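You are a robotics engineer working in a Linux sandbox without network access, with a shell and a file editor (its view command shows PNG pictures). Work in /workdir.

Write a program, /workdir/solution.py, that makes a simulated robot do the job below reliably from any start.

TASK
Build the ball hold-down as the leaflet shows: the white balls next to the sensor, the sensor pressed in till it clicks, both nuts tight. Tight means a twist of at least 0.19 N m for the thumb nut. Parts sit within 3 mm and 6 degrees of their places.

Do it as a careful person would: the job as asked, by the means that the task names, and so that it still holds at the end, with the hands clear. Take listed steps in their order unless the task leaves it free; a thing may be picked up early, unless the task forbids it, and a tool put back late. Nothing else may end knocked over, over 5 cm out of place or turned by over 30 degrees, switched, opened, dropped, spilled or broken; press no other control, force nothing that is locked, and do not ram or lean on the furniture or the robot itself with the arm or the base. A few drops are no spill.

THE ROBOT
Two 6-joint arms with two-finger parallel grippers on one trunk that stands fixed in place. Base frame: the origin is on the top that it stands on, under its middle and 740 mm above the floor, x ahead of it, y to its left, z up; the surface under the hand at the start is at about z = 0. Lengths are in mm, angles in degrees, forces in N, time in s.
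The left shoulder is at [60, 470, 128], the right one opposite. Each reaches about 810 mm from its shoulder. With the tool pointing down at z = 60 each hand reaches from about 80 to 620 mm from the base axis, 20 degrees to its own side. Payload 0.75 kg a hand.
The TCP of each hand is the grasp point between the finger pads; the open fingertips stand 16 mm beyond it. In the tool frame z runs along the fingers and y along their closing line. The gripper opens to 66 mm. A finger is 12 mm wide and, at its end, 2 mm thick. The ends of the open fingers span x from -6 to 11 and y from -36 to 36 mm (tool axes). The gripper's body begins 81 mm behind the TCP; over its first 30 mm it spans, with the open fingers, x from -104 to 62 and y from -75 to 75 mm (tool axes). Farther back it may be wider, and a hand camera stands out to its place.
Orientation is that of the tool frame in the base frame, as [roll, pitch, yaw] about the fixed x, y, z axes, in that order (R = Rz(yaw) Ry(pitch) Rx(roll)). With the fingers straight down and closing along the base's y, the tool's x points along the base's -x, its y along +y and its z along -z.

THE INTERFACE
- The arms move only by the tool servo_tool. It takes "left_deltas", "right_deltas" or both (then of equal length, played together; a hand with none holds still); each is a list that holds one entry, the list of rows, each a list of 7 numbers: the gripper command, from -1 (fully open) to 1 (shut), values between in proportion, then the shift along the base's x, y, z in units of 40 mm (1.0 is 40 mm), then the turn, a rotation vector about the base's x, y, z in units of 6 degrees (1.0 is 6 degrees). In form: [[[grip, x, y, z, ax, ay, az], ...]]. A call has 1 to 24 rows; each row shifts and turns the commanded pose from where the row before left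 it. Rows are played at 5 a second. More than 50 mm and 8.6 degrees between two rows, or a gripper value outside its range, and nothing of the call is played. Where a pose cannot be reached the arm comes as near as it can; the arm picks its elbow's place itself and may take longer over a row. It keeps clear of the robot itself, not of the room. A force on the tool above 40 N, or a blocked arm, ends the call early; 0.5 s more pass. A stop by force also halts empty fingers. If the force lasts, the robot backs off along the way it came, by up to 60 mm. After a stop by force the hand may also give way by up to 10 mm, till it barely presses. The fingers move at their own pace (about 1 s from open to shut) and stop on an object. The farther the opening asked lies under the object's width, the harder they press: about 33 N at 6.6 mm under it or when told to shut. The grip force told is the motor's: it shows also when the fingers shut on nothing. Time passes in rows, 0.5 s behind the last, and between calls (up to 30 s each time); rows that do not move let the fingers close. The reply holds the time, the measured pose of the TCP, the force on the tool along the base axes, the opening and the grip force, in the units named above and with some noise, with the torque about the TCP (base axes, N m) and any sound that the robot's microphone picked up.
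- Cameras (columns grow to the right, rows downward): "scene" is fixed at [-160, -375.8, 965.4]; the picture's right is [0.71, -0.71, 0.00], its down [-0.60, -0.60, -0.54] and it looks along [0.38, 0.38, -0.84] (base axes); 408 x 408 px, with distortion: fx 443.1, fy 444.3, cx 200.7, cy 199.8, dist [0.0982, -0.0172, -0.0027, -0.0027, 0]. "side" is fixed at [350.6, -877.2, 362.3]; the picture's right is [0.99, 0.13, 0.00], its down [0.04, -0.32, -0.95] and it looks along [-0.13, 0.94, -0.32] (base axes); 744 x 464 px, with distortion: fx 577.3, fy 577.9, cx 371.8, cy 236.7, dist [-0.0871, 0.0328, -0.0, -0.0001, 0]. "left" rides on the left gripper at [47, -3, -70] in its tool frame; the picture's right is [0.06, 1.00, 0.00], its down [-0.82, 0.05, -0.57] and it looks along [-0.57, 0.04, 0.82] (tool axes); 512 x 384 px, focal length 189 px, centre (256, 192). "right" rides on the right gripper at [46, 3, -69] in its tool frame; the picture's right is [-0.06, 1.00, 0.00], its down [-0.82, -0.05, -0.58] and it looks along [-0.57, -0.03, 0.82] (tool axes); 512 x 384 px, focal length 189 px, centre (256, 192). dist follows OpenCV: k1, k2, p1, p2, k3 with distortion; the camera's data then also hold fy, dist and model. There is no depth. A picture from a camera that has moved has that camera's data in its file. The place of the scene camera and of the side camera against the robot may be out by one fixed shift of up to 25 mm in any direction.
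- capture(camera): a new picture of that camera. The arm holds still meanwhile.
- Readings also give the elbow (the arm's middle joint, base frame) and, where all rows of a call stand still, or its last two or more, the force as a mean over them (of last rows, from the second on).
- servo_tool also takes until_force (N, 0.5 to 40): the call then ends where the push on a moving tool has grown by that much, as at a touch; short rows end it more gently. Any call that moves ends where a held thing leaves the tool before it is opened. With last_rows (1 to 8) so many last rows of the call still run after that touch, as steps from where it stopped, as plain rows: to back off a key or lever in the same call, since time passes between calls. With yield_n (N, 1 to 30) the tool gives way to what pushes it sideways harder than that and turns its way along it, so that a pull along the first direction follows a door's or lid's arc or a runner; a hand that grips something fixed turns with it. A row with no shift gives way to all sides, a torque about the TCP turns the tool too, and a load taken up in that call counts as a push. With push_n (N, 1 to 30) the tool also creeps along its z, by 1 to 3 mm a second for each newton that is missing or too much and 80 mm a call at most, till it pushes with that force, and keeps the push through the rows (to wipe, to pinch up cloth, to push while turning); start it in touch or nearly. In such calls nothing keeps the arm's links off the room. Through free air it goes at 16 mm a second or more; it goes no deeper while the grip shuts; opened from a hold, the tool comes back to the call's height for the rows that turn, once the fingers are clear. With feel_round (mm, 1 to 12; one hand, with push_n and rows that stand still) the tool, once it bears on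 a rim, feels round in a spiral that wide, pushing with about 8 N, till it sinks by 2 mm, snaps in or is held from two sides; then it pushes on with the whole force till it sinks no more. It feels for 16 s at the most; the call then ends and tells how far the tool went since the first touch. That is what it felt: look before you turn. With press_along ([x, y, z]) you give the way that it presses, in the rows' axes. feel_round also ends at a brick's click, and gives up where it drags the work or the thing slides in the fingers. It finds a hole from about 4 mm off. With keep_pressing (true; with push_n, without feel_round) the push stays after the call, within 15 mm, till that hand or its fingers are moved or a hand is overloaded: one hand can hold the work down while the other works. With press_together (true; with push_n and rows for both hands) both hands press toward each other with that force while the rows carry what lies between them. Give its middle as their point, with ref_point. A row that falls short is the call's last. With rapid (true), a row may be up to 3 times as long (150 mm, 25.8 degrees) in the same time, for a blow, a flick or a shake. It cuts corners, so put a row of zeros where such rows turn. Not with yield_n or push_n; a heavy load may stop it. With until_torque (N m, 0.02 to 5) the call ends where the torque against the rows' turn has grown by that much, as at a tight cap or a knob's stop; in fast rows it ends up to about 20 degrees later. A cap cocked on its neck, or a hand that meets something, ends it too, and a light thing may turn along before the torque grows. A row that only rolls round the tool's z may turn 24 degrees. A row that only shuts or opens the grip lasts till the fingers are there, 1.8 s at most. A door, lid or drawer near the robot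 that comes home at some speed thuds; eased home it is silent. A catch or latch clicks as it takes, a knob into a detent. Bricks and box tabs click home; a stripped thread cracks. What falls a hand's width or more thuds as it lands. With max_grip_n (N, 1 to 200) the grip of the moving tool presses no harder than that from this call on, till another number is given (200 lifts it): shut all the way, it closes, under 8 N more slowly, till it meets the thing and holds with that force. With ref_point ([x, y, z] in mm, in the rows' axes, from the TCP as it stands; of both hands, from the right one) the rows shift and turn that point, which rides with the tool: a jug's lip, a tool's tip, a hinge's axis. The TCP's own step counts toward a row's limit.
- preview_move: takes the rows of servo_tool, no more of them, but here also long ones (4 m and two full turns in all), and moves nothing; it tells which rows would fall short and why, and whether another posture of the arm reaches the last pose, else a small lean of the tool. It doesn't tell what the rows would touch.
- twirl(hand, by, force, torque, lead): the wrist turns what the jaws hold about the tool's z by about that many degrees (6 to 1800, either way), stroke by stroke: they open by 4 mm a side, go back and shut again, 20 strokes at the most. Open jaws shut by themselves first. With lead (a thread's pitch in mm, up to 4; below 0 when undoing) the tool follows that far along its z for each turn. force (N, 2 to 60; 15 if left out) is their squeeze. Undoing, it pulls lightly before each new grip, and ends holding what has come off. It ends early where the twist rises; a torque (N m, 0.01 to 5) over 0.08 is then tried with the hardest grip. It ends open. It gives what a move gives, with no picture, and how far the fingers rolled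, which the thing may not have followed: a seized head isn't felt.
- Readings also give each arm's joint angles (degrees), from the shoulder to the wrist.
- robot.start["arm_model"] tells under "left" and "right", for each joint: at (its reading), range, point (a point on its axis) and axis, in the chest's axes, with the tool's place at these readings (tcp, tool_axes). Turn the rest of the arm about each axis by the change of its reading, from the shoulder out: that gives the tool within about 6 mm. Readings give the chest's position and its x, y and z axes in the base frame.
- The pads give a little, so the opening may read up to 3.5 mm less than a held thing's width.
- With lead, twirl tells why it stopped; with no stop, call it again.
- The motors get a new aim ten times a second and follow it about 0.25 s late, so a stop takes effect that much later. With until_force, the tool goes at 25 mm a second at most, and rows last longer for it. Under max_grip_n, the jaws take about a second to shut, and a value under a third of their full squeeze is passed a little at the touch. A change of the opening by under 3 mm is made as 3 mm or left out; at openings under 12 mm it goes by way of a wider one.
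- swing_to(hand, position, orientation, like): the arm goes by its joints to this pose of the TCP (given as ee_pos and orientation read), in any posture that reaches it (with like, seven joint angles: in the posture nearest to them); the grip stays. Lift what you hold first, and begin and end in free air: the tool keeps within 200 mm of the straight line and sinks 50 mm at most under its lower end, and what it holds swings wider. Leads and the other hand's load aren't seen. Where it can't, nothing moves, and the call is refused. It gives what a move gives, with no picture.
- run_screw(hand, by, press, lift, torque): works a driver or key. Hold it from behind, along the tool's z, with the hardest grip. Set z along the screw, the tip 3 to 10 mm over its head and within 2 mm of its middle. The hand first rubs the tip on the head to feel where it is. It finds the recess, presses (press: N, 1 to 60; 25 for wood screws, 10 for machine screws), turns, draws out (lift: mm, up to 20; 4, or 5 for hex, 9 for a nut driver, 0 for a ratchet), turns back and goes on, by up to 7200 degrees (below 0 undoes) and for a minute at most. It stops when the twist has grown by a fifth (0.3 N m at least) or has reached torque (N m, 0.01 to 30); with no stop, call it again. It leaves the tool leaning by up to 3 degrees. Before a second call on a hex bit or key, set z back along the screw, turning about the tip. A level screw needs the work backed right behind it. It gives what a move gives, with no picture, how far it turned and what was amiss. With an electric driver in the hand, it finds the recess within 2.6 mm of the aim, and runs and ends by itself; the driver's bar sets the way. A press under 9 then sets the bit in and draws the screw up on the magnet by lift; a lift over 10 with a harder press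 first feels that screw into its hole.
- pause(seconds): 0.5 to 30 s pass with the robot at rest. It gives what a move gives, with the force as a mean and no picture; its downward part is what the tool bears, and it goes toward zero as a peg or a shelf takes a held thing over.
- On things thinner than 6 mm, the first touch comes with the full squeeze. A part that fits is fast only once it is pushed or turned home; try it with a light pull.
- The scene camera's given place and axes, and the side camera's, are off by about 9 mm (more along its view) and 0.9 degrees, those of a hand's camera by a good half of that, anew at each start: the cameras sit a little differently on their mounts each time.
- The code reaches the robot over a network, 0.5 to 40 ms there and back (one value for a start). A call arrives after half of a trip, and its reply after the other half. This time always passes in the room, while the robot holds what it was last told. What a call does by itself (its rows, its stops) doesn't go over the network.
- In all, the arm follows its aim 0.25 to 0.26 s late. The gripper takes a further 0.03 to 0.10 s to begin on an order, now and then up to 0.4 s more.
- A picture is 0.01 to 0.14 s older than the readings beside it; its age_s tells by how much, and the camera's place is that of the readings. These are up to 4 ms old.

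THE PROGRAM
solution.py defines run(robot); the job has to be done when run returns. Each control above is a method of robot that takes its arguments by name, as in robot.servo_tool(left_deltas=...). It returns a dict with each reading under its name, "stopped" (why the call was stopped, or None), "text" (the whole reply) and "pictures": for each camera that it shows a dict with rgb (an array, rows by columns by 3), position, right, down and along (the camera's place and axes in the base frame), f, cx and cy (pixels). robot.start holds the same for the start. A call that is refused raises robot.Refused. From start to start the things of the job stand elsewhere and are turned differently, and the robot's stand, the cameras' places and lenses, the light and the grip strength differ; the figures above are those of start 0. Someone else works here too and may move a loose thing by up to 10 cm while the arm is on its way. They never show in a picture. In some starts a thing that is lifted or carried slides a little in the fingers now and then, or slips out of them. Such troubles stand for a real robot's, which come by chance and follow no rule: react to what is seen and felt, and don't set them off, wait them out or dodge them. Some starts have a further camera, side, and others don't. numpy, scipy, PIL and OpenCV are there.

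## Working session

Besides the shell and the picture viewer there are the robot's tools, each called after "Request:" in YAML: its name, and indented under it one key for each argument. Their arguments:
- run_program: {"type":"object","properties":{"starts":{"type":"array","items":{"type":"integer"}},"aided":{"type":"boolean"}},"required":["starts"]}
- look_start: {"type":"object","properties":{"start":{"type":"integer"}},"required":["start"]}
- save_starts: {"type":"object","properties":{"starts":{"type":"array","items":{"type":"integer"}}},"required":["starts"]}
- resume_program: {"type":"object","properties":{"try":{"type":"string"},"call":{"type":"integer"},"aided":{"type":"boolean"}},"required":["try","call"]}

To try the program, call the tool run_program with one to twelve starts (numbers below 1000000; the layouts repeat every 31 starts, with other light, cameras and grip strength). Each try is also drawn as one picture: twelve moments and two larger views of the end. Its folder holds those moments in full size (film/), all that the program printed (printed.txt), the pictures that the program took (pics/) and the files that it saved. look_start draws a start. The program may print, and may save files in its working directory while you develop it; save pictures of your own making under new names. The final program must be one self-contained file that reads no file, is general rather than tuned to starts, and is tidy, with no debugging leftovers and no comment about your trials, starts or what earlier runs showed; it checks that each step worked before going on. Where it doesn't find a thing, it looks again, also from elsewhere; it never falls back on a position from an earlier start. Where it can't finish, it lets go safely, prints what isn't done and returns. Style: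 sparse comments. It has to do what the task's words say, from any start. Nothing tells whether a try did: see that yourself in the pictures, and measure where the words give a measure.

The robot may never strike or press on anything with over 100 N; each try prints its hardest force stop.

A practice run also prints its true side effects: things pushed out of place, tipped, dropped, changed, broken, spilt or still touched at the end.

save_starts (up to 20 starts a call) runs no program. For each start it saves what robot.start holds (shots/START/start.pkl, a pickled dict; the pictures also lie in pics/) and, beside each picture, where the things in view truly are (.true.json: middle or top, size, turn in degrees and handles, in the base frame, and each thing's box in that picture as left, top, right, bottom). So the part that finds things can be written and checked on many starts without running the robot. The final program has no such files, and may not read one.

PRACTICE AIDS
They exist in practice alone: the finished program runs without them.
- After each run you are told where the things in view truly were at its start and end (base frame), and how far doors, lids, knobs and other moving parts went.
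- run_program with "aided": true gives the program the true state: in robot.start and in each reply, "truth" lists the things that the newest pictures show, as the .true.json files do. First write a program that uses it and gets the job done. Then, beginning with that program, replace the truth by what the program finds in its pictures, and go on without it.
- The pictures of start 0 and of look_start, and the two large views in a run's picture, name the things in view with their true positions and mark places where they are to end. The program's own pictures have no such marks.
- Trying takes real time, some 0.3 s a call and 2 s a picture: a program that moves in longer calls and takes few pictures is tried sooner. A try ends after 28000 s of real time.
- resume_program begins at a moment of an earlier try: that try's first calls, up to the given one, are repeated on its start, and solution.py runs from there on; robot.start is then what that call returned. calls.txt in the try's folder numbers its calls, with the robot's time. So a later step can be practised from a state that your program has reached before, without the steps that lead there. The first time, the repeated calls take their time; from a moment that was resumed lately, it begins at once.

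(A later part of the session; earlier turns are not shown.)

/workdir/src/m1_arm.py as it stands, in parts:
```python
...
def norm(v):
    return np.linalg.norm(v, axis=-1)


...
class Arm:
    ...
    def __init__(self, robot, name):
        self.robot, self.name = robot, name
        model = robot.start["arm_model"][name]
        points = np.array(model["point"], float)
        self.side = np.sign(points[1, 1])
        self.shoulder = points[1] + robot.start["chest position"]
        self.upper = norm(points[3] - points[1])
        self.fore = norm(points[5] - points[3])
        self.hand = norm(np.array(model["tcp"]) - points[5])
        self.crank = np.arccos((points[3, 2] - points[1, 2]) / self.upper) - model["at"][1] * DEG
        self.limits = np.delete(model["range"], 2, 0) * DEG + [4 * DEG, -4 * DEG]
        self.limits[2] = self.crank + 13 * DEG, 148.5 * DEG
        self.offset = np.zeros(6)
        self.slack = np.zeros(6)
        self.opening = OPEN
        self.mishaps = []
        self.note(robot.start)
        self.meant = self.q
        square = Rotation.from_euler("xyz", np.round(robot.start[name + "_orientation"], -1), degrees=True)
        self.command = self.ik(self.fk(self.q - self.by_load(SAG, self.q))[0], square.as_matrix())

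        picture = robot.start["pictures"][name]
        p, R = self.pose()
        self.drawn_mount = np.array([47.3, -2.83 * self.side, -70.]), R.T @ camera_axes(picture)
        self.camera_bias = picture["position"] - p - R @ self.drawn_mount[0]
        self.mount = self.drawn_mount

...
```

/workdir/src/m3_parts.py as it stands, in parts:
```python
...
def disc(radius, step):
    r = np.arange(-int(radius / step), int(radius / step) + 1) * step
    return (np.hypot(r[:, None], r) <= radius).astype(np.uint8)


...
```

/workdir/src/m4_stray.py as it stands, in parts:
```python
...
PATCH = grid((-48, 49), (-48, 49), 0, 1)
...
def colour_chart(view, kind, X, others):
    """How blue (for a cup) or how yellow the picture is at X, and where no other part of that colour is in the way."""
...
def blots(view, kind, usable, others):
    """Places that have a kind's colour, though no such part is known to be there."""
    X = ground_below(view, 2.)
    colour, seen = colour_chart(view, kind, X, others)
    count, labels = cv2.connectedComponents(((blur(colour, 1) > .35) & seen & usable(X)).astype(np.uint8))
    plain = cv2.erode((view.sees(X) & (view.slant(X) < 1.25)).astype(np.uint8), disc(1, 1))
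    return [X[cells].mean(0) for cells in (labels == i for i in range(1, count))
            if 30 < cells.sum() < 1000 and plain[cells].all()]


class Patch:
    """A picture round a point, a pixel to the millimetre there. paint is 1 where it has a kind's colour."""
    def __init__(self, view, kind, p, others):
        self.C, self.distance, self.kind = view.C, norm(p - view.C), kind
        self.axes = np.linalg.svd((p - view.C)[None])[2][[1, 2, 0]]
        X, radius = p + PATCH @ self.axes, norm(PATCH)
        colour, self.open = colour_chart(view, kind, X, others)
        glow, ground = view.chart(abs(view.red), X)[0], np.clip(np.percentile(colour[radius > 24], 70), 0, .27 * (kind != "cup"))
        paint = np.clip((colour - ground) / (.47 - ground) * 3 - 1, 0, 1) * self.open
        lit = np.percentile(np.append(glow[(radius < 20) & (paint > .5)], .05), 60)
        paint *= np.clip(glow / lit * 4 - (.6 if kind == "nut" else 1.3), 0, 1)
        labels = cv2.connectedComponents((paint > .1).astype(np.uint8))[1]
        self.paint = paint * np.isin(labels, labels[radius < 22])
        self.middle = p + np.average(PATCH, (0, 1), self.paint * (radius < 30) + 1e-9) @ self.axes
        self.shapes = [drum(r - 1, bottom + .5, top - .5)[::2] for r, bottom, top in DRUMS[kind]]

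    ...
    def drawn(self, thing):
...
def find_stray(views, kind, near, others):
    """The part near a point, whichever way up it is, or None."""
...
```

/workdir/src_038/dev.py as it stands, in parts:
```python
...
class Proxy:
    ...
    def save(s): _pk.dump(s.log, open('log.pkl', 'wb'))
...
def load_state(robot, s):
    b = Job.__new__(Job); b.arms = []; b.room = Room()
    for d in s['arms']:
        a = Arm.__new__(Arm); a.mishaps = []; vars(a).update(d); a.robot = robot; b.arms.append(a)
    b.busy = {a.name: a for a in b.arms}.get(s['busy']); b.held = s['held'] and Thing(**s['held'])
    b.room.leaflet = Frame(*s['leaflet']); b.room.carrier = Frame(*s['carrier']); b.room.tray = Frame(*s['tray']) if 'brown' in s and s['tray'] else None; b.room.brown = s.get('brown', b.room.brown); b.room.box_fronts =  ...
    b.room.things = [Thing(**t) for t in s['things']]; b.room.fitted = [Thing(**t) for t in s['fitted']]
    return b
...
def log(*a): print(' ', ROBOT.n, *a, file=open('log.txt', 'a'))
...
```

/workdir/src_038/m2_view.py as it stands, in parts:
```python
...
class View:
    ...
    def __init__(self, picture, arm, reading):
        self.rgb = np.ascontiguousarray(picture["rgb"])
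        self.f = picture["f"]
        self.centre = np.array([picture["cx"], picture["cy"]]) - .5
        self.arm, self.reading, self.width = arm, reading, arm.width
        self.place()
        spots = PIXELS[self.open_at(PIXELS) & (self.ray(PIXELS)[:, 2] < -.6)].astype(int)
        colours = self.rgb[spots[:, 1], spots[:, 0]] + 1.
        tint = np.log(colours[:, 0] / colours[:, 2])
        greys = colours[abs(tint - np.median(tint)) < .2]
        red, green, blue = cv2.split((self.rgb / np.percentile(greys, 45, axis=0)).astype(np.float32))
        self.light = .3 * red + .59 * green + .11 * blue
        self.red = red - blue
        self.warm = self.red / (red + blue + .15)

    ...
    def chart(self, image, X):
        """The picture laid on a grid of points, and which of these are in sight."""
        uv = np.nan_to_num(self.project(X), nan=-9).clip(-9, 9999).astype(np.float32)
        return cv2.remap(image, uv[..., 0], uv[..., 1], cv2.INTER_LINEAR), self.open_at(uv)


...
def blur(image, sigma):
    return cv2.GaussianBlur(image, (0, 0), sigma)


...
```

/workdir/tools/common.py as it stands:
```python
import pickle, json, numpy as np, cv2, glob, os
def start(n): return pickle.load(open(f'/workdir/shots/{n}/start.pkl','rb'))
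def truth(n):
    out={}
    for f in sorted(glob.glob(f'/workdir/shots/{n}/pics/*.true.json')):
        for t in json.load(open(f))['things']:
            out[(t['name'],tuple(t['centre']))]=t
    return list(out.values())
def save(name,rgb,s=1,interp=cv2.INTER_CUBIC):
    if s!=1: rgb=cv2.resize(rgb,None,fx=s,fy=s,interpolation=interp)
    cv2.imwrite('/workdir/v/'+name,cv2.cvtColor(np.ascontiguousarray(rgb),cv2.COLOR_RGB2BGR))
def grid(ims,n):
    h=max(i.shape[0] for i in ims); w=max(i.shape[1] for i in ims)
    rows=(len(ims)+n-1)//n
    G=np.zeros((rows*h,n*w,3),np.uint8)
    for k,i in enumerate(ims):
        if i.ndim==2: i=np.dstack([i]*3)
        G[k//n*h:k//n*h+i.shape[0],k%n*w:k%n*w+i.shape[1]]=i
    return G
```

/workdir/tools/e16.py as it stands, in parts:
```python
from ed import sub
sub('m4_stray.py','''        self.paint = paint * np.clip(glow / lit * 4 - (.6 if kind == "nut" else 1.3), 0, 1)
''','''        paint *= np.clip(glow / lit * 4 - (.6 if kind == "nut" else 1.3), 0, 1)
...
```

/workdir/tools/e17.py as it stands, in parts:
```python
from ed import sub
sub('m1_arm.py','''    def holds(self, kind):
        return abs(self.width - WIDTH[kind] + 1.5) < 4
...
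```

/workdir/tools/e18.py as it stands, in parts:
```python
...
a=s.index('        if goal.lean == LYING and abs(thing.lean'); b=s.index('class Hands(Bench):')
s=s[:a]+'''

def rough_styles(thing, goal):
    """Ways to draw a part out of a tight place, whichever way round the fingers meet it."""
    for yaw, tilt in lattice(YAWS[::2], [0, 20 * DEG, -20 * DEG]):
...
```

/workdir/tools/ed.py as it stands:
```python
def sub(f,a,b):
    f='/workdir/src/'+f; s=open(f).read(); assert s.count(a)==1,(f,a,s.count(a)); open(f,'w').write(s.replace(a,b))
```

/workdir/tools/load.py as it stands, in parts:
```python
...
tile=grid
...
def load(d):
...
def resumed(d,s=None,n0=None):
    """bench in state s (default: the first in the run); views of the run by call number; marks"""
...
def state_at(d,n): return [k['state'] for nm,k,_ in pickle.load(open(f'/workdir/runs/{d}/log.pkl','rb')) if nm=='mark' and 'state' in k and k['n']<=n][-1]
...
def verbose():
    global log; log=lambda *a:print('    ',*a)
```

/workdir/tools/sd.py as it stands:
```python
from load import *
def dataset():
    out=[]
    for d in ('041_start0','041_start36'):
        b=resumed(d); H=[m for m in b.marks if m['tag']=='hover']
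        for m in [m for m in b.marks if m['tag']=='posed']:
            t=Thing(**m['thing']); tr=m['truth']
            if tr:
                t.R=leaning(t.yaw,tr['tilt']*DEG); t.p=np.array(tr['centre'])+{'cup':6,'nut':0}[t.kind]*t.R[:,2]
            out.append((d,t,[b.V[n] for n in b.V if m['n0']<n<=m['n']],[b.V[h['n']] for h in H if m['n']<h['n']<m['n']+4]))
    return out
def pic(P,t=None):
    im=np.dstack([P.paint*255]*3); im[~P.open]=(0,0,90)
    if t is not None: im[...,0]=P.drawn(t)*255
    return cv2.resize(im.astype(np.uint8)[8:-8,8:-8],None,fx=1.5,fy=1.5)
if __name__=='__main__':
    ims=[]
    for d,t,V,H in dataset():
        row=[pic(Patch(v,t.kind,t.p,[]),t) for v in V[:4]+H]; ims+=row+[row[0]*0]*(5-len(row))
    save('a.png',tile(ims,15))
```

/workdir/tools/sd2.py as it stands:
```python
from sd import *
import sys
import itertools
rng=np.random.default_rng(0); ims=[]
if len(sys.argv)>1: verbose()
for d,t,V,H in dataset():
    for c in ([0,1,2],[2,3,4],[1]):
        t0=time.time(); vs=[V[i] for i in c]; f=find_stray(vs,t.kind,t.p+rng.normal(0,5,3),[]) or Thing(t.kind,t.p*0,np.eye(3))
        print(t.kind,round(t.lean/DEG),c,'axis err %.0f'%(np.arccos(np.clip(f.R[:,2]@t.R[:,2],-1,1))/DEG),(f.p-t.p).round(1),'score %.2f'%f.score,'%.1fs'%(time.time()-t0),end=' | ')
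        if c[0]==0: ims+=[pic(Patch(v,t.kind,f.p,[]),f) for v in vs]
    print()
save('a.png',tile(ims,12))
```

Request:
run_program:
  starts: [54,73,3,9]
  aided: true

```text
start 54: the program ran to its end; ended at 464 s after 233 calls; force stops 0; side effects: none; picture: runs/042_start54/film.png
truly, at the start (base frame, mm): ball carrier middle [298.0, 10.0, 31.0], turned -82.0 degrees; ball cup middle [435.0, -77.0, 11.0], turned 135.0 degrees; ball cup middle [282.0, 307.0, 11.0], turned -95.0 degrees; ball cup middle [309.0, 209.0, 11.0], turned 114.0 degrees; ball cup middle [116.0, 59.0, 11.0], turned 23.0 degrees; ball cup middle [162.0, 138.0, 11.0], turned -11.0 degrees; ball cup middle [163.0, 343.0, 11.0], turned 42.0 degrees; steel ball middle [336.0, -304.0, 13.0], turned 7.0 degrees; steel ball middle [174.0, -83.0, 13.0], turned 9.0 degrees; steel ball middle [285.0, -337.0, 25.0], turned 31.0 degrees; steel ball middle [153.0, -253.0, 13.0], turned -101.0 degrees; nylon ball middle [271.0, -162.0, 13.0], turned 6.0 degrees; nylon ball middle [135.0, -364.0, 13.0], turned -63.0 degrees; ball cover middle [481.0, 298.0, 14.0], turned 175.0 degrees; thumb nut middle [400.0, -181.0, 7.0], turned 93.0 degrees; thumb nut middle [448.0, -305.0, 7.0], turned 162.0 degrees
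truly, at the end (base frame, mm): ball carrier middle [297.0, 22.0, 31.0], turned -80.0 degrees; ball cup middle [330.0, -7.0, 25.0], turned 56.0 degrees; ball cup middle [320.0, 45.0, 25.0], turned -113.0 degrees; ball cup middle [258.0, 89.0, 25.0], turned -37.0 degrees; ball cup middle [248.0, 33.0, 37.0], turned 37.0 degrees; ball cup middle [324.0, 81.0, 37.0], turned -37.0 degrees; ball cup middle [239.0, 212.0, 11.0], turned 2.0 degrees; steel ball middle [336.0, -304.0, 13.0], turned 7.0 degrees; steel ball middle [174.0, -83.0, 13.0], turned 9.0 degrees; steel ball middle [285.0, -337.0, 25.0], turned 31.0 degrees; steel ball middle [153.0, -253.0, 13.0], turned -101.0 degrees; nylon ball middle [271.0, -162.0, 13.0], turned 6.0 degrees; nylon ball middle [135.0, -364.0, 13.0], turned -63.0 degrees; ball cover middle [481.0, 298.0, 14.0], turned 175.0 degrees; thumb nut middle [400.0, -181.0, 7.0], turned 93.0 degrees; thumb nut middle [448.0, -305.0, 7.0], turned 162.0 degrees
the cup is not in the hand
the cup is not in the hand
the cup is not seen in its place
the cup is not in the hand
the cup cannot be brought to its place
the cup cannot be brought to its place
the cup cannot be brought to its place
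gave up on the cup
not done: the cups, the sensor, pressing the sensor home, the cover, the nuts

start 73: the program ran to its end; ended at 559 s after 341 calls; force stops 0; side effects: none; picture: runs/042_start73/film.png
truly, at the start (base frame, mm): ball carrier middle [251.0, 16.0, 31.0], turned -93.0 degrees; ball cup middle [73.0, 198.0, 11.0], turned -163.0 degrees; ball cup middle [367.0, -93.0, 11.0], turned 42.0 degrees; ball cup middle [117.0, 11.0, 11.0], turned 134.0 degrees; ball cup middle [185.0, 486.0, 11.0], turned -16.0 degrees; ball cup middle [401.0, 89.0, 11.0], turned 172.0 degrees; ball cup middle [323.0, 211.0, 11.0], turned -164.0 degrees; steel ball middle [133.0, -165.0, 22.0], turned -93.0 degrees; steel ball middle [65.0, -108.0, 25.0], turned -91.0 degrees; steel ball middle [261.0, -323.0, 13.0], turned 98.0 degrees; steel ball middle [83.0, -162.0, 22.0], turned -93.0 degrees; nylon ball middle [277.0, -150.0, 13.0], turned 8.0 degrees; nylon ball middle [200.0, -271.0, 13.0], turned -121.0 degrees; ball cover middle [437.0, 368.0, 14.0], turned -86.0 degrees; thumb nut middle [406.0, -212.0, 7.0], turned -177.0 degrees; thumb nut middle [311.0, -321.0, 7.0], turned -80.0 degrees
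truly, at the end (base frame, mm): ball carrier middle [251.0, 16.0, 31.0], turned -93.0 degrees; ball cup middle [223.0, 298.0, 11.0], turned -61.0 degrees; ball cup middle [224.0, 37.0, 25.0], turned 40.0 degrees; ball cup middle [222.0, -17.0, 25.0], turned 143.0 degrees; ball cup middle [185.0, 486.0, 11.0], turned -16.0 degrees; ball cup middle [279.0, 34.0, 25.0], turned -139.0 degrees; ball cup middle [282.0, 88.0, 25.0], turned 166.0 degrees; steel ball middle [133.0, -165.0, 22.0], turned -93.0 degrees; steel ball middle [65.0, -108.0, 25.0], turned -91.0 degrees; steel ball middle [261.0, -323.0, 13.0], turned 98.0 degrees; steel ball middle [83.0, -162.0, 22.0], turned -93.0 degrees; nylon ball middle [277.0, -150.0, 13.0], turned 8.0 degrees; nylon ball middle [200.0, -271.0, 13.0], turned -121.0 degrees; ball cover middle [437.0, 368.0, 14.0], turned -86.0 degrees; thumb nut middle [406.0, -212.0, 7.0], turned -177.0 degrees; thumb nut middle [311.0, -321.0, 7.0], turned -80.0 degrees
the cup is not in the hand
the cup is not in the hand
the cup is not in the hand
the cup is not where it was seen
the fingers missed the cup
the fingers missed the cup
the fingers missed the cup
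the fingers missed the cup
the fingers missed the cup
the cup is not seen between the fingers
the fingers missed the cup
the fingers missed the cup
gave up on the cup
not done: the cups, the sensor, pressing the sensor home, the cover, the nuts

start 3: the program ran to its end; ended at 1095 s after 619 calls; force stops 0; side effects: none; picture: runs/042_start3/film.png
truly, at the start (base frame, mm): ball carrier middle [334.0, 28.0, 31.0], turned -85.0 degrees; ball cup middle [497.0, 269.0, 11.0], turned -42.0 degrees; ball cup middle [212.0, 9.0, 11.0], turned 37.0 degrees; ball cup middle [196.0, 366.0, 11.0], turned -130.0 degrees; ball cup middle [181.0, 81.0, 11.0], turned -45.0 degrees; ball cup middle [226.0, 264.0, 11.0], turned -20.0 degrees; ball cup middle [288.0, 352.0, 11.0], turned 146.0 degrees; steel ball middle [295.0, -260.0, 25.0], turned -178.0 degrees; steel ball middle [183.0, -111.0, 13.0], turned 3.0 degrees; steel ball middle [283.0, -440.0, 13.0], turned -124.0 degrees; steel ball middle [241.0, -273.0, 22.0], turned -89.0 degrees; nylon ball middle [290.0, -221.0, 22.0], turned -89.0 degrees; nylon ball middle [149.0, -309.0, 13.0], turned -36.0 degrees; ball cover middle [382.0, 290.0, 14.0], turned -89.0 degrees; thumb nut middle [377.0, -200.0, 7.0], turned 38.0 degrees; thumb nut middle [412.0, -308.0, 7.0], turned -152.0 degrees
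truly, at the end (base frame, mm): ball carrier middle [335.0, 28.0, 31.0], turned -85.0 degrees; ball cup middle [360.0, 50.0, 25.0], turned -172.0 degrees; ball cup middle [301.0, 99.0, 25.0], turned -51.0 degrees; ball cup middle [364.0, -4.0, 25.0], turned 60.0 degrees; ball cup middle [355.0, 104.0, 25.0], turned -46.0 degrees; ball cup middle [306.0, 46.0, 25.0], turned -30.0 degrees; ball cup middle [310.0, -9.0, 25.0], turned -129.0 degrees; steel ball middle [295.0, -260.0, 25.0], turned -178.0 degrees; steel ball middle [183.0, -111.0, 13.0], turned 3.0 degrees; steel ball middle [283.0, -440.0, 13.0], turned -124.0 degrees; steel ball middle [241.0, -273.0, 22.0], turned -89.0 degrees; nylon ball middle [290.0, -221.0, 22.0], turned -89.0 degrees; nylon ball middle [149.0, -309.0, 13.0], turned -36.0 degrees; ball cover middle [333.0, 48.0, 54.0], turned -85.0 degrees; thumb nut middle [341.0, -46.0, 58.0], turned 9.0 degrees; thumb nut middle [325.0, 141.0, 58.0], turned 14.0 degrees
the cup is not in the hand
the cup is not in the hand
the cup is not in the hand
the sensor is not in the hand
the nut is not in the hand
the right arm was stopped on its way
the nut is not where it was seen
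the nut is not where it was seen
the nut is not in the hand
the nut is not in the hand
all steps gone through

start 9: the program ran to its end; ended at 1367 s after 745 calls; force stops 0; side effects: none; picture: runs/042_start9/film.png
truly, at the start (base frame, mm): ball carrier middle [292.0, 57.0, 31.0], turned -94.0 degrees; ball cup middle [425.0, 56.0, 11.0], turned -13.0 degrees; ball cup middle [212.0, 375.0, 11.0], turned -121.0 degrees; ball cup middle [109.0, 78.0, 11.0], turned 102.0 degrees; ball cup middle [166.0, -52.0, 11.0], turned -155.0 degrees; ball cup middle [309.0, 257.0, 11.0], turned 26.0 degrees; ball cup middle [427.0, 211.0, 11.0], turned 34.0 degrees; steel ball middle [168.0, -280.0, 22.0], turned -111.0 degrees; steel ball middle [144.0, -227.0, 25.0], turned 169.0 degrees; steel ball middle [385.0, -388.0, 13.0], turned -124.0 degrees; steel ball middle [121.0, -261.0, 22.0], turned -111.0 degrees; nylon ball middle [387.0, -172.0, 13.0], turned -178.0 degrees; nylon ball middle [103.0, -308.0, 22.0], turned -111.0 degrees; ball cover middle [409.0, 410.0, 14.0], turned -14.0 degrees; thumb nut middle [449.0, -65.0, 7.0], turned 11.0 degrees; thumb nut middle [369.0, -333.0, 7.0], turned -5.0 degrees
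truly, at the end (base frame, mm): ball carrier middle [291.0, 57.0, 31.0], turned -94.0 degrees; ball cup middle [316.0, 20.0, 25.0], turned 77.0 degrees; ball cup middle [320.0, 74.0, 25.0], turned -141.0 degrees; ball cup middle [262.0, 24.0, 25.0], turned 82.0 degrees; ball cup middle [266.0, 78.0, 25.0], turned -142.0 degrees; ball cup middle [270.0, 132.0, 25.0], turned 108.0 degrees; ball cup middle [324.0, 128.0, 25.0], turned 76.0 degrees; steel ball middle [168.0, -280.0, 22.0], turned -111.0 degrees; steel ball middle [144.0, -227.0, 25.0], turned 169.0 degrees; steel ball middle [385.0, -388.0, 13.0], turned -124.0 degrees; steel ball middle [121.0, -262.0, 22.0], turned -111.0 degrees; nylon ball middle [387.0, -172.0, 13.0], turned -178.0 degrees; nylon ball middle [103.0, -308.0, 22.0], turned -111.0 degrees; ball cover middle [293.0, 76.0, 54.0], turned -94.0 degrees; thumb nut middle [286.0, -18.0, 58.0], turned -18.0 degrees; thumb nut middle [159.0, -182.0, 13.0], turned -174.0 degrees
the cup is not in the hand
the cup is not in the hand
the cup is not in the hand
no cup is in sight
the sensor is not in the hand
the nut is not in the hand
no nut is in sight
the nut is not where it was seen
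no nut is in sight
no nut is in sight
gave up on the nut
not done: the nuts
```

```bash
cd /workdir/runs; for s in 54 73; do echo == $s; grep -v "fits" 042_start$s/log.txt | cut -c1-260; done
```

```text
== 54
  48 cal 21 [1.1 1.4 1.8]
  48 finding the carrier [298 10 31 y-82 t0]
  54 LET GO at [330.7 -17.1 114.8]
  55 TROUBLE the cup is not in the hand right [331.3 -23.3  91.7] 0.0 None
  75 in [  0.2   0.  -12.4]
  84 LET GO at [318.8  82.3 104.2]
  85 TROUBLE the cup is not in the hand left [317.7  78.6  91.7] 0.0 None
  111 in [  0.7  -2.1 -10.8]
  114 TROUBLE the cup is not seen in its place left [330.  106.8  63.9] 46.4 None
  129 LET GO at [262.1  84.8 106.6]
  130 TROUBLE the cup is not in the hand left [259.9  80.3  93.5] 0.0 None
  143 examined cup [312.5  95.1  38. ] (array([312.6,  95.6,  38.5]), 90, 129) [435 -77 11 y135 t0] [320 45 25 y-113 t0] [306 105 40 y-136 t102] [248 33 37 y37 t0] [323 81 37 y-37 t0] [239 212 11 y2 t180]
  143 relay cup right [312.6  95.6  38.5] [110. 240.  17.] 0.0
  172 in [  0.5  -0.2 -11.5]
  190 in [  0.    0.3 -11.3]
  200 TROUBLE the cup cannot be brought to its place left [343.5  62.  133.8] 65.9 None
  214 TROUBLE the cup cannot be brought to its place left [352.8  81.6 132.8] 65.9 None
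  228 TROUBLE the cup cannot be brought to its place left [352.   81.5 132.7] 65.9 None
== 73
  48 cal 18 [0.7 1.  1.3]
  48 finding the carrier [251 16 31 y-93 t0]
  55 LET GO at [223.9  38.7 106.5]
  56 TROUBLE the cup is not in the hand right [232.3  37.   92.7] 0.0 None
  69 examined cup [262.8  16.1  38. ] (array([261.9,  15. ,  41.6]), 0, 80) [73 198 11 y-163 t0] [256 19 37 y40 t0] [117 11 11 y134 t0] [185 486 11 y-16 t0] [401 89 11 y172 t0] [323 211 11 y-164 t0]
  81 in [ 0.1  0.  -8.2]
  90 LET GO at [242.4  -6.  101.2]
  91 TROUBLE the cup is not in the hand right [283.9 -20.1  90.2] 0.0 None
  104 examined cup [178.3   4.2  13. ] (array([181.2,   2.3,  19.9]), 90, -4) [73 198 11 y-163 t0] [224 37 25 y40 t0] [181 5 18 y150 t69] [185 486 11 y-16 t0] [401 89 11 y172 t0] [323 211 11 y-164 t0]
  104 relay cup right [181.2   2.3  19.9] [110.   60.   19.9] 90.0
  124 examined cup [110.   60.   19.9] (array([109.9,  59.1,  19.9]), 90, 33) [73 198 11 y-163 t0] [224 37 25 y40 t0] [108 65 18 y-177 t70] [185 486 11 y-16 t0] [401 89 11 y172 t0] [323 211 11 y-164 t0]
  124 relay cup left [109.9  59.1  19.9] [200.  240.   19.9] 90.0
  142 examined cup [200.  240.   19.9] (array([199.9, 239.6,  19.9]), 90, 56) [73 198 11 y-163 t0] [224 37 25 y40 t0] [195 248 18 y-153 t70] [185 486 11 y-16 t0] [401 89 11 y172 t0] [323 211 11 y-164 t0]
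  142 relay cup left [199.9 239.6  19.9] [230. 330.  17.] 0.0
  164 in [  0.1   0.6 -10.8]
  173 LET GO at [209.  116.  139.4]
  174 TROUBLE the cup is not in the hand left [288.8  80.   90.9] 0.0 None
  187 examined cup [179.3  68.5  13. ] (array([177.4,  67. ,   5. ]), 180, 0) [172 71 11 y-130 t180] [224 37 25 y40 t0] [222 -17 25 y143 t0] [185 486 11 y-16 t0] [401 89 11 y172 t0] [323 211 11 y-164 t0]
  187 relay cup left [177.4  67.    5. ] [110.  120.   19.9] 90.0
  189 TROUBLE the cup is not where it was seen left [170.8  72.2  65.6] 65.4 None
  203 examined cup [177.4  67.    5. ] None [125 134 11 y-131 t180] [224 37 25 y40 t0] [222 -17 25 y143 t0] [185 486 11 y-16 t0] [401 89 11 y172 t0] [323 211 11 y-164 t0]
  218 in [  0.4  -0.1 -12.7]
  233 in [ -0.1  -0.8 -12.1]
  243 TROUBLE the fingers missed the cup left [132.2 133.1  27.7] 52.7 None
  255 TROUBLE the fingers missed the cup left [132.  132.4  26.3] 52.7 None
  267 TROUBLE the fingers missed the cup left [130.7 130.7  26.2] 52.7 None
  279 TROUBLE the fingers missed the cup left [132.1 130.5  25.9] 52.7 None
  292 TROUBLE the fingers missed the cup left [131.  130.8  27.4] 52.7 None
  307 refit 0.42105263157894735 [-1.7 -0.4  4.4] 10.282674289365481 [225 89 53 y-151 t180] [224 37 25 y40 t0] [222 -17 25 y143 t0] [185 486 11 y-16 t0] [279 34 25 y-139 t0] [282 88 25 y166 t0]
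  307 TROUBLE the cup is not seen between the fingers left [233.1  85.5  66.3] 38.1 None
  324 TROUBLE the fingers missed the cup left [232.1 295.9  25.9] 53.0 None
  336 TROUBLE the fingers missed the cup left [231.7 297.2  25.7] 52.7 None
```

```bash
cd /workdir/tools; python - <<'E'
from load import *
d='042_start54'
L=pickle.load(open(f'/workdir/runs/{d}/log.pkl','rb'))
for nm,k,_ in L:
    if nm=='mark' and 'state' in k and k['tag']!='state':
        s=k['state']; print(k['n'],k['tag'],k.get('text',k.get('place')),[(t['p'].round().astype(int).tolist(),'S'*t['stray']+'D'*t['doubtful']+str(t['trust'])) for t in s['things'] if t['kind']=='cup'],[t['p'][:2].astype(int).tolist() for t in s['fitted']])
    if nm=='mark' and k['tag']=='sits': print('     sits',k['n'],k['off'].round(1),'%.2f'%k['support'])
b=resumed(d)
for n,v in b.V.items():
    if 55<n<145 and v.truth: print(n,[(*map(int,t['centre']),int(t['tilt'])) for t in v.truth if 'cup' in t['name']]) if n in(58,60,62,88,90,92,94,113,117,119,121,133,135) else None
print([n for n in b.V if 55<n<230])
E
```

```text
54 fetched [54. 27.  5.] [([165, 135, 17], '3'), ([434, -82, 17], '3'), ([312, 205, 17], '3'), ([285, 302, 17], '3'), ([168, 340, 17], '2')] []
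55 trouble the cup is not in the hand [([165, 135, 17], '3'), ([434, -82, 17], '3'), ([312, 205, 17], '3'), ([285, 302, 17], '3'), ([168, 340, 17], '2')] []
     sits 62 [0. 0. 0.] 0.00
     sits 62 [0. 0. 0.] 0.00
     sits 62 [3.1 4.3 0. ] 0.02
     sits 62 [0. 0. 0.] 0.00
     sits 62 [0. 0. 0.] 0.00
     sits 62 [0. 0. 0.] 0.00
69 fetched [ 0. 27.  5.] [([165, 135, 17], '3'), ([434, -81, 17], '3'), ([311, 206, 17], '3'), ([168, 340, 17], '2'), ([247, 25, 17], '2')] []
     sits 78 [-0.  -0.3 -2.1] 0.80
84 fetched [-54.  27.   5.] [([165, 135, 17], '3'), ([434, -81, 17], '3'), ([168, 340, 17], '2'), ([247, 25, 17], '2')] [[0, 27]]
85 trouble the cup is not in the hand [([165, 135, 17], '3'), ([434, -81, 17], '3'), ([168, 340, 17], '2'), ([247, 25, 17], '2')] [[0, 27]]
     sits 92 [ 0. -0.  0.] 0.00
     sits 92 [ 1.5 18.1  4.4] 0.45
     sits 92 [ -7.5 -10.3   0.2] 0.03
     sits 92 [ 0. -0.  0.] 0.00
     sits 92 [ 4.9 -9.7  1.2] 0.02
98 fetched [-54.  27.   5.] [([435, -82, 17], '3'), ([168, 340, 17], '2'), ([247, 13, 17], '3'), ([245, 6, 17], '1')] [[0, 27]]
     sits 114 [-2.   3.6  0.2] 0.14
114 trouble the cup is not seen in its place [([435, -82, 17], '3'), ([168, 340, 17], '2'), ([247, 13, 17], '3'), ([245, 6, 17], '1')] [[0, 27]]
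     sits 120 [-3.  -1.7 -0. ] 0.01
     sits 120 [ 2.1 -0.8  1.1] 0.21
     sits 120 [10.3  7.   0.3] 0.09
     sits 120 [ 1.1  1.4 -0.1] 0.01
     sits 120 [ 4.4 -9.9  1.2] 0.02
129 fetched [-54. -27.   5.] [([435, -81, 17], '3'), ([247, 23, 17], '3'), ([245, 6, 17], '1'), ([332, 76, 17], '1')] [[0, 27]]
130 trouble the cup is not in the hand [([435, -81, 17], '3'), ([247, 23, 17], '3'), ([245, 6, 17], '1'), ([332, 76, 17], '1')] [[0, 27]]
     sits 137 [ 0. -0.  0.] 0.00
     sits 137 [ 2.3 -1.   1.7] 0.16
     sits 137 [-3.1 -6.9  0.2] 0.03
     sits 137 [0. 0. 0.] 0.00
     sits 137 [  4.2 -10.7   1.2] 0.02
165 fetched [-54. -27.   5.] [([435, -82, 17], '3'), ([247, 23, 17], '3'), ([245, 6, 17], '1'), ([332, 76, 17], '3')] [[0, 27]]
     sits 175 [ 0.3  0.2 -1.3] 0.81
182 fetched [54. 27.  5.] [([247, 23, 17], '3'), ([245, 6, 17], '1'), ([332, 76, 17], '3')] [[0, 27], [-54, -27]]
     sits 193 [ 0.1 -0.1 -1.6] 0.83
200 trouble the cup cannot be brought to its place [([253, 40, 17], '3'), ([240, 17, 17], '2'), ([332, 76, 17], '3'), ([342, 95, 17], '2')] [[0, 27], [-54, -27], [54, 27]]
     sits 206 [-8.9  4.3 -0.1] 0.09
     sits 206 [-1.7 -6.9  0.3] 0.02
     sits 206 [ 0. -0.  0.] 0.00
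214 trouble the cup cannot be brought to its place [([254, 26, 17], '3'), ([240, 17, 17], '2'), ([341, 80, 17], '3'), ([342, 95, 17], '2')] [[0, 27], [-54, -27], [54, 27]]
     sits 220 [-0.4  1.  -0. ] 0.02
     sits 220 [-0.3 -0.3 -0.2] 0.03
     sits 220 [ 0. -0.  0.] 0.00
228 trouble the cup cannot be brought to its place [([254, 26, 17], '3'), ([240, 17, 17], '2'), ([342, 81, 17], '3'), ([342, 95, 17], '2')] [[0, 27], [-54, -27], [54, 27]]
60 [(435, -77, 11, 0), (282, 307, 11, 0), (309, 209, 11, 0), (248, 22, 37, 0), (162, 138, 11, 0), (163, 343, 11, 0)]
62 [(435, -77, 11, 0), (282, 307, 11, 0), (309, 209, 11, 0), (248, 22, 37, 0), (162, 138, 11, 0), (163, 343, 11, 0)]
90 [(435, -77, 11, 0), (322, 32, 25, 0), (313, 104, 37, 0), (248, 22, 37, 0), (162, 138, 11, 0), (163, 343, 11, 0)]
92 [(435, -77, 11, 0), (322, 32, 25, 0), (313, 104, 37, 0), (248, 22, 37, 0), (162, 138, 11, 0), (163, 343, 11, 0)]
94 [(435, -77, 11, 0), (322, 32, 25, 0), (313, 104, 37, 0), (248, 22, 37, 0), (162, 138, 11, 0), (163, 343, 11, 0)]
135 [(435, -77, 11, 0), (320, 45, 25, 0), (306, 105, 40, 102), (248, 33, 37, 0), (323, 81, 37, 0), (239, 212, 11, 180)]
[60, 62, 65, 72, 78, 80, 90, 92, 94, 102, 114, 118, 120, 124, 135, 137, 139, 141, 143, 147, 161, 168, 175, 178, 185, 193, 195, 197, 200, 204, 206, 208, 210, 212, 214, 218, 220, 222, 224, 226, 228]
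```

```bash
cd /workdir/runs; for s in 3 9; do echo == $s; grep -v "fits\| down \| in \[" 042_start$s/log.txt | sed 's/\[[-0-9 ]* y[-0-9]* t0\] *//g; s/array//' | cut -c1-200; done
```

```text
== 3
  48 cal 21 [0.8 1.1 2. ]
  48 finding the carrier 
  55 LET GO at [312.2  -4.9 108.9]
  56 TROUBLE the cup is not in the hand right [308.2  -5.9  91.1] 0.0 None
  85 LET GO at [305.7  79.2  98.5]
  86 TROUBLE the cup is not in the hand left [352.7 104.   91. ] 0.0 None
  100 examined cup [130.  52.  13.] (([120.5,  48.7,   5. ]), 180, 0) [124 48 11 y-85 t180] 
  100 relay cup left [120.5  48.7   5. ] [140.  120.   19.9] 90.0
  118 examined cup [140.  120.   19.9] (([139.6, 115.3,  19.9]), 90, 169) [137 116 20 y-102 t90] 
  118 relay cup left [139.6 115.3  19.9] [110. 180.  17.] 0.0
  150 LET GO at [323.5  41.3 201. ]
  151 TROUBLE the cup is not in the hand left [309.5 -10.7  94. ] 0.0 None
  188 examined cup [306.2 226.3  13. ] (([310. , 223.7,   5. ]), 180, -180) [315 222 11 y-98 t180]
  188 relay cup left [310.  223.7   5. ] [140.  150.   19.9] 90.0
  206 examined cup [140.  150.   19.9] (([139.9, 145.4,  19.9]), 90, 170) [138 146 20 y79 t90]
  206 relay cup left [139.9 145.4  19.9] [110. 210.  17.] 0.0
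  292 the cups 
  292 relay sensor right [ 420.  -416.3   13. ] [ 470. -390.   28.] 0.0
  312 LET GO at [ 293.6 -169.1  148. ]
  314 TROUBLE the sensor is not in the hand right [338.2 -73.2  80.9] 0.0 None
  334 examined sensor [ 393.2 -234.5   13. ] (([ 396.8, -236.8,    9.8]), 180, 0) 
  334 relay sensor right [ 396.8 -236.8    9.8] [ 380. -420.   13.] 90.0
  345 relay sensor right [ 380. -420.   13.] [ 440. -420.   28.] 0.0
  375 pressed 15 [  0.1   0.3 -18.4] True
  378 the sensor 
  378 pressing the sensor home 
  397 the cover 
  404 LET GO at [ 362.3 -116.4  138.5]
  405 TROUBLE the nut is not in the hand right [336.3 -40.8  94.7] 0.0 None
  424 examined nut [ 430.1 -201.8   13. ] (([ 429.3, -203.7,   12.8]), 90, -172) [434 -205 13 y97 t90] 
  424 relay nut right [ 429.3 -203.7   12.8] [ 410.  -420.    12.8] 90.0
  445 examined nut [ 410.  -420.    12.8] (([ 409.7, -418.3,   12.8]), 90, 73) [409 -419 13 y-17 t90] 
  445 relay nut right [ 409.7 -418.3   12.8] [ 380. -390.    7.] 0.0
  455 TROUBLE the right arm was stopped on its way right [ 390.8 -396.7   69.9] 0.0 stopped in row 5 (right hand): the held thing left the tool; the commanded pose is now the measured one
  466 TROUBLE the nut is not where it was seen right [ 328.2 -395.3   70.1] 66.0 None
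  480 examined nut [ 325.3 -397.1    7. ] (([ 326. , -394.5,   12.8]), 90, 87) [326 -397 7 y-79 t180] 
  480 relay nut right [ 326.  -394.5   12.8] [ 440. -420.    7.] 0.0
  495 TROUBLE the nut is not where it was seen right [ 440.  -419.1   66.7] 66.0 None
  509 examined nut [ 440. -420.    7.] (([ 437.4, -414.3,   12.8]), 90, -60) [437 -414 13 y-151 t90] 
  509 relay nut right [ 437.4 -414.3   12.8] [ 380. -420.    7.] 0.0
  540 relay nut right [ 409.6 -310.3    7. ] [170.  30.   7.] 0.0
  560 LET GO at [303.1 121.3 141.4]
  561 TROUBLE the nut is not in the hand left [321.1 140.5  92.6] 0.0 None
  574 LET GO at [326.7 135.   99.9]
  575 TROUBLE the nut is not in the hand left [321.8 142.5  92. ] 0.0 None
  588 examined nut [301.3 125.5  38. ] (([300.1, 130.9,  52.2]), 0, -180) 
  614 the nuts 
== 9
  48 cal 18 [1.  2.2 2.7]
  48 finding the carrier 
  54 LET GO at [234.3  14.7 103.4]
  55 TROUBLE the cup is not in the hand right [260.3  26.4  91.7] 0.0 None
  69 examined cup [172.8 -29.3  13. ] (([177. , -23. ,  19.9]), 90, -107) [176 -29 18 y-175 t69] 
  69 relay cup left [177.  -23.   19.9] [110. 240.  17.] 0.0
  105 LET GO at [283.   68.2 145.6]
  106 TROUBLE the cup is not in the hand left [259.5  22.9  91.8] 0.0 None
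  199 LET GO at [396.1 174.7 100.2]
  200 TROUBLE the cup is not in the hand left [322.4 126.   92.5] 0.0 None
  312 TROUBLE no cup is in sight left [319.2  69.6  92.5] 46.5 None
  337 examined cup [335.7 302.6  13. ] (([334.3, 304. ,  19.9]), 90, -77) [338 299 18 y117 t69] 
  337 relay cup left [334.3 304.   19.9] [200. 300.  17.] 0.0
  366 the cups 
  366 relay sensor right [ 506.7 -396.1   13. ] [ 260. -420.   28.] 0.0
  386 LET GO at [310.4 -88.9 104.7]
  387 TROUBLE the sensor is not in the hand right [285.4 -51.7  80.9] 0.0 None
  398 relay sensor right [ 382.2 -232.6   13. ] [ 260. -390.   28.] 0.0
  423 pressed 15 [  0.3   0.7 -17.6] True
  426 the sensor 
  426 pressing the sensor home 
  447 the cover 
  455 LET GO at [284.2  -9.9 104.6]
  456 TROUBLE the nut is not in the hand right [286.1 -15.   95.3] 0.0 None
  489 examined nut [ 159.3 -186.1   13. ] None [159 -182 13 y-174 t90]
  508 examined nut [ 156.9 -186.5   13. ] None [159 -182 13 y-174 t90]
  555 TROUBLE no nut is in sight right [282.7 -18.6  98.4] 37.6 None
  576 TROUBLE the nut is not where it was seen left [247.9 -68.2  70.8] 66.0 None
  589 examined nut [244.9 -65.4   7. ] None [159 -182 13 y-174 t90]
  605 examined nut [ 156.1 -187.3   13. ] None [159 -182 13 y-174 t90]
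  659 examined nut [419.2 611.3  13. ] None [159 -182 13 y-174 t90]
  668 examined nut [546.  620.2  13. ] None [159 -182 13 y-174 t90]
  679 examined nut [673.7 604.7  13. ] None [159 -182 13 y-174 t90]
  679 TROUBLE no nut is in sight left [622.4 649.8 158. ] 66.0 None
  698 examined nut [551.1 596.6  13. ] None [159 -182 13 y-174 t90]
  740 TROUBLE no nut is in sight right [ 245.9 -478.4  169.8] 65.7 None
```

```bash
cd /workdir/tools; cat > ex1.py <<'E'
from load import *
verbose()
def pic(pa,f):
    im=np.dstack([pa.paint*255,pa.drawn(f)*255 if f else pa.paint*0,~pa.open*120]).astype(np.uint8); return cv2.resize(im,(194,194),interpolation=cv2.INTER_NEAREST)
def case(d,n,kind,near):
    b=resumed(d,state_at(d,n)); ns=[i for i in b.V if i<=n][-3:]; vs=[b.V[i] for i in ns]; near=np.array(near,float)
    others=[t for t in b.room.others() if norm((t.p-near)[:2])>20]
    f=find_stray(vs,kind,near,others); ims=[]
    for v in vs:
        pa=Patch(v,kind,near,others); X=near+PATCH@pa.axes
        rgb=np.dstack([v.chart(v.rgb[...,i],X)[0] for i in range(3)]); ims+=[cv2.resize(np.clip(rgb*1.25,0,255).astype(np.uint8),(194,194)),cv2.resize(np.dstack([np.clip(v.chart(v.warm,X)[0]*330,0,255).astype(np.uint8)]*3),(194,194)),pic(pa,f)]
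    return ims
if __name__=='__main__':
    ims=case('042_start9',489,'nut',(159,-184,13))+case('042_start9',508,'nut',(159,-184,13))+case('042_start3',480,'nut',(326,-396,10))
    save('a.png',tile(ims,9))
E
python ex1.py
```

```text
        fits [(122, 154, np.float64(17.7)), (107, -131, np.float64(17.9)), (109, -176, np.float64(17.8)), (90, -88, np.float64(17.5)), (61, -15, np.float64(17.8)), (69, 54, np.float64(17.9))] 0.62
        fits [(92, -84, np.float64(16.9)), (89, -88, np.float64(16.8)), (86, -88, np.float64(16.9)), (91, -87, np.float64(16.9)), (94, 91, np.float64(16.9)), (99, 93, np.float64(16.8))] 0.60
        fits [(81, 89, np.float64(6.0)), (31, 161, np.float64(6.1)), (32, 163, np.float64(6.1)), (82, 90, np.float64(6.1)), (86, -101, np.float64(6.6)), (142, -13, np.float64(6.6))] 0.81
```

View /workdir/v/a.png

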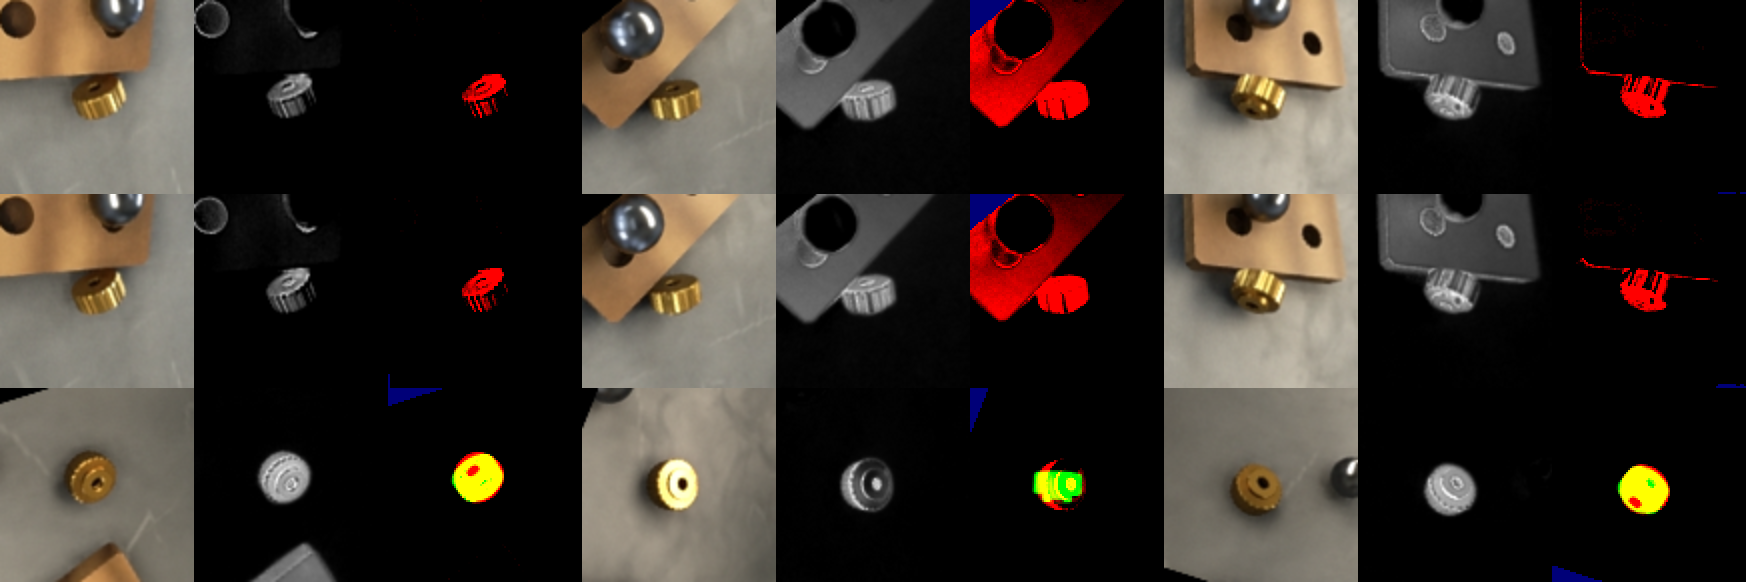

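```bash
cd /workdir/tools; cat > e19.py <<'E'
from ed import sub
sub('m1_arm.py','        self.mishaps = []\n','        self.mishaps, self.tints = [], []\n')
sub('dev.py','a.mishaps = [];','a.mishaps = []; a.tints = [];')
sub('m2_view.py','''        greys = colours[abs(tint - np.median(tint)) < .2]
''','''        arm.tints.append(np.median(tint))
        off = abs(tint - np.median(arm.tints))
        greys = colours[off <= max(.2, np.percentile(off, 3))]
''')
sub('m4_stray.py','''        colour, self.open = colour_chart(view, kind, X, others)
        glow, ground = view.chart(abs(view.red), X)[0], np.clip(np.percentile(colour[radius > 24], 70), 0, .27 * (kind != "cup"))
        paint = np.clip((colour - ground) / (.47 - ground) * 3 - 1, 0, 1) * self.open
        lit''','''        colour, self.open = colour_chart(view, kind, X, others)
        self.open &= (view.chart(view.rgb[..., 0], X)[0] < 250) | (colour > .35)
        ground = cv2.morphologyEx(cv2.morphologyEx(blur(colour, 1), cv2.MORPH_CLOSE, disc(8, 1)), cv2.MORPH_OPEN, disc(20, 1))
        ground = np.clip(cv2.dilate(ground, disc(7, 1)), .1, .42 if kind != "cup" else .1)
        paint = np.clip((colour - ground - .06) / (.18 - .25 * ground), 0, 1) * self.open
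        glow = view.chart(abs(view.red), X)[0]
        lit''')
E
python e19.py; python ex1.py
```

```text
        fits [(95, -79, np.float64(21.3)), (78, 97, np.float64(21.5)), (95, -80, np.float64(21.3)), (95, -80, np.float64(21.3)), (84, 100, np.float64(21.4)), (97, -78, np.float64(21.3))] 0.68
        fits [(98, -80, np.float64(21.4)), (79, 99, np.float64(21.6)), (100, -78, np.float64(21.5)), (97, 160, np.float64(21.9)), (80, 100, np.float64(21.5)), (98, -79, np.float64(21.4))] 0.68
        fits [(5, 160, np.float64(3.4)), (9, 0, np.float64(3.3)), (9, 121, np.float64(3.4)), (5, -161, np.float64(3.3)), (164, 161, np.float64(3.6)), (177, 0, np.float64(3.7))] 0.89
```

View /workdir/v/a.png

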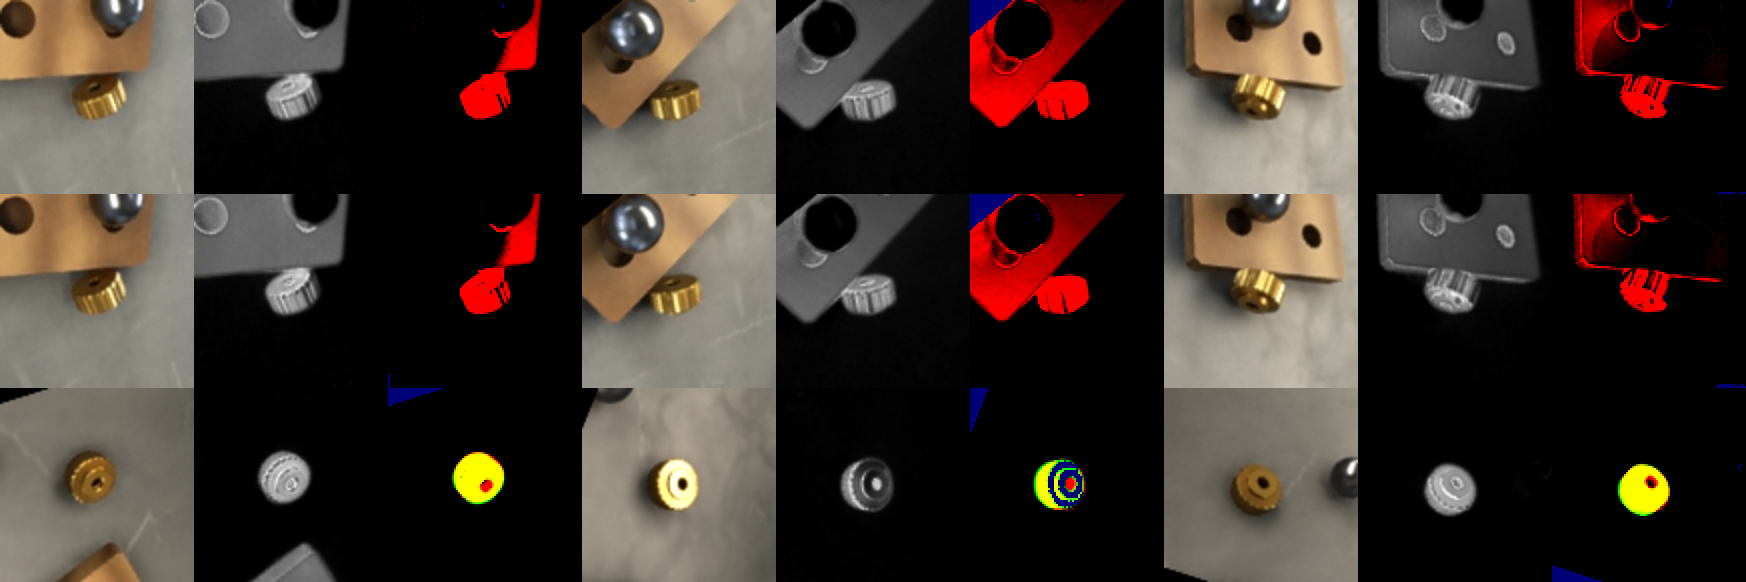

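```bash
cd /workdir/tools; cat > e20.py <<'E'
from ed import sub
sub('m4_stray.py','''        ground = cv2.morphologyEx(cv2.morphologyEx(blur(colour, 1), cv2.MORPH_CLOSE, disc(8, 1)), cv2.MORPH_OPEN, disc(20, 1))
        ground = np.clip(cv2.dilate(ground, disc(7, 1)), .1, .42 if kind != "cup" else .1)
''','''        around = np.percentile((colour * self.open)[radius > 24], 90)
        ground = np.clip(around, .1, .1 if kind == "cup" else .38)
''')
sub('m4_stray.py','''        labels = cv2''','''        paint = cv2.morphologyEx(paint, cv2.MORPH_OPEN, disc(1, 1))
        labels = cv2''')
sub('m4_stray.py','paint = np.clip((colour - ground - .06) / (.18 - .25 * ground), 0, 1) * self.open','paint = np.clip((blur(colour, .6) - .85 * ground - .075) / (.18 - .25 * ground), 0, 1) * self.open')
E
python e20.py; python ex1.py;  timeout 500 python sd2.py | sed 's/axis err/e/g; s/score//g; s/[0-9.]*s |/|/g; s/\[[-0-9., ]*\]//g' | tail -40; python ex1.py >/dev/null
```

```text
        fits [(103, 97, np.float64(7.1)), (104, 99, np.float64(7.1)), (79, -74, np.float64(7.5)), (105, 105, np.float64(7.2)), (79, -66, np.float64(7.5)), (78, -72, np.float64(7.5))] 0.64
        fits [(103, 99, np.float64(7.3)), (105, 102, np.float64(7.3)), (84, -84, np.float64(7.7)), (105, 101, np.float64(7.3)), (78, -73, np.float64(7.7)), (80, -74, np.float64(7.7))] 0.67
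        fits [(15, 160, np.float64(3.5)), (14, 122, np.float64(3.5)), (14, -162, np.float64(3.4)), (12, 1, np.float64(3.5)), (164, 160, np.float64(3.8)), (162, 121, np.float64(3.8))] 0.90
cup 0  e 0   0.80 | cup 0  e 0   0.79 | cup 0  e 180   0.89 | 
nut 90  e 2   0.87 | nut 90  e 1   0.86 | nut 90  e 2   0.90 | 
nut 180  e 0   0.90 | nut 180  e 0   0.91 | nut 180  e 0   0.92 | 
nut 90  e 2   0.89 | nut 90  e 2   0.87 | nut 90  e 1   0.88 | 
nut 0  e 0   0.90 | nut 0  e 0   0.92 | nut 0  e 0   0.93 | 
sensor 180  e 0   0.69 | sensor 180  e 0   0.70 | sensor 180  e 0   0.71 | 
sensor 90  e 2   0.81 | sensor 90  e 4   0.81 | sensor 90  e 2   0.84 | 
sensor 0  e 0   0.93 | sensor 0  e 0   0.94 | sensor 0  e 0   0.92 | 
cup 90  e 0   0.88 | cup 90  e 0   0.90 | cup 90  e 0   0.96 | 
cup 180  e 0   0.89 | cup 180  e 0   0.89 | cup 180  e 0   0.89 | 
cup 90  e 0   0.88 | cup 90  e 1   0.89 | cup 90  e 1   0.96 | 
cup 0  e 0   0.80 | cup 0  e 0   0.80 | cup 0  e 180   0.89 | 
nut 90  e 1   0.88 | nut 90  e 0   0.87 | nut 90  e 33   0.90 | 
sensor 180  e 0   0.68 | sensor 180  e 0   0.67 | sensor 180  e 0   0.75 | 
sensor 90  e 1   0.82 | sensor 90  e 0   0.83 | sensor 90  e 0   0.82 | 
sensor 0  e 0   0.93 | sensor 0  e 0   0.94 | sensor 0  e 0   0.94 | 
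```

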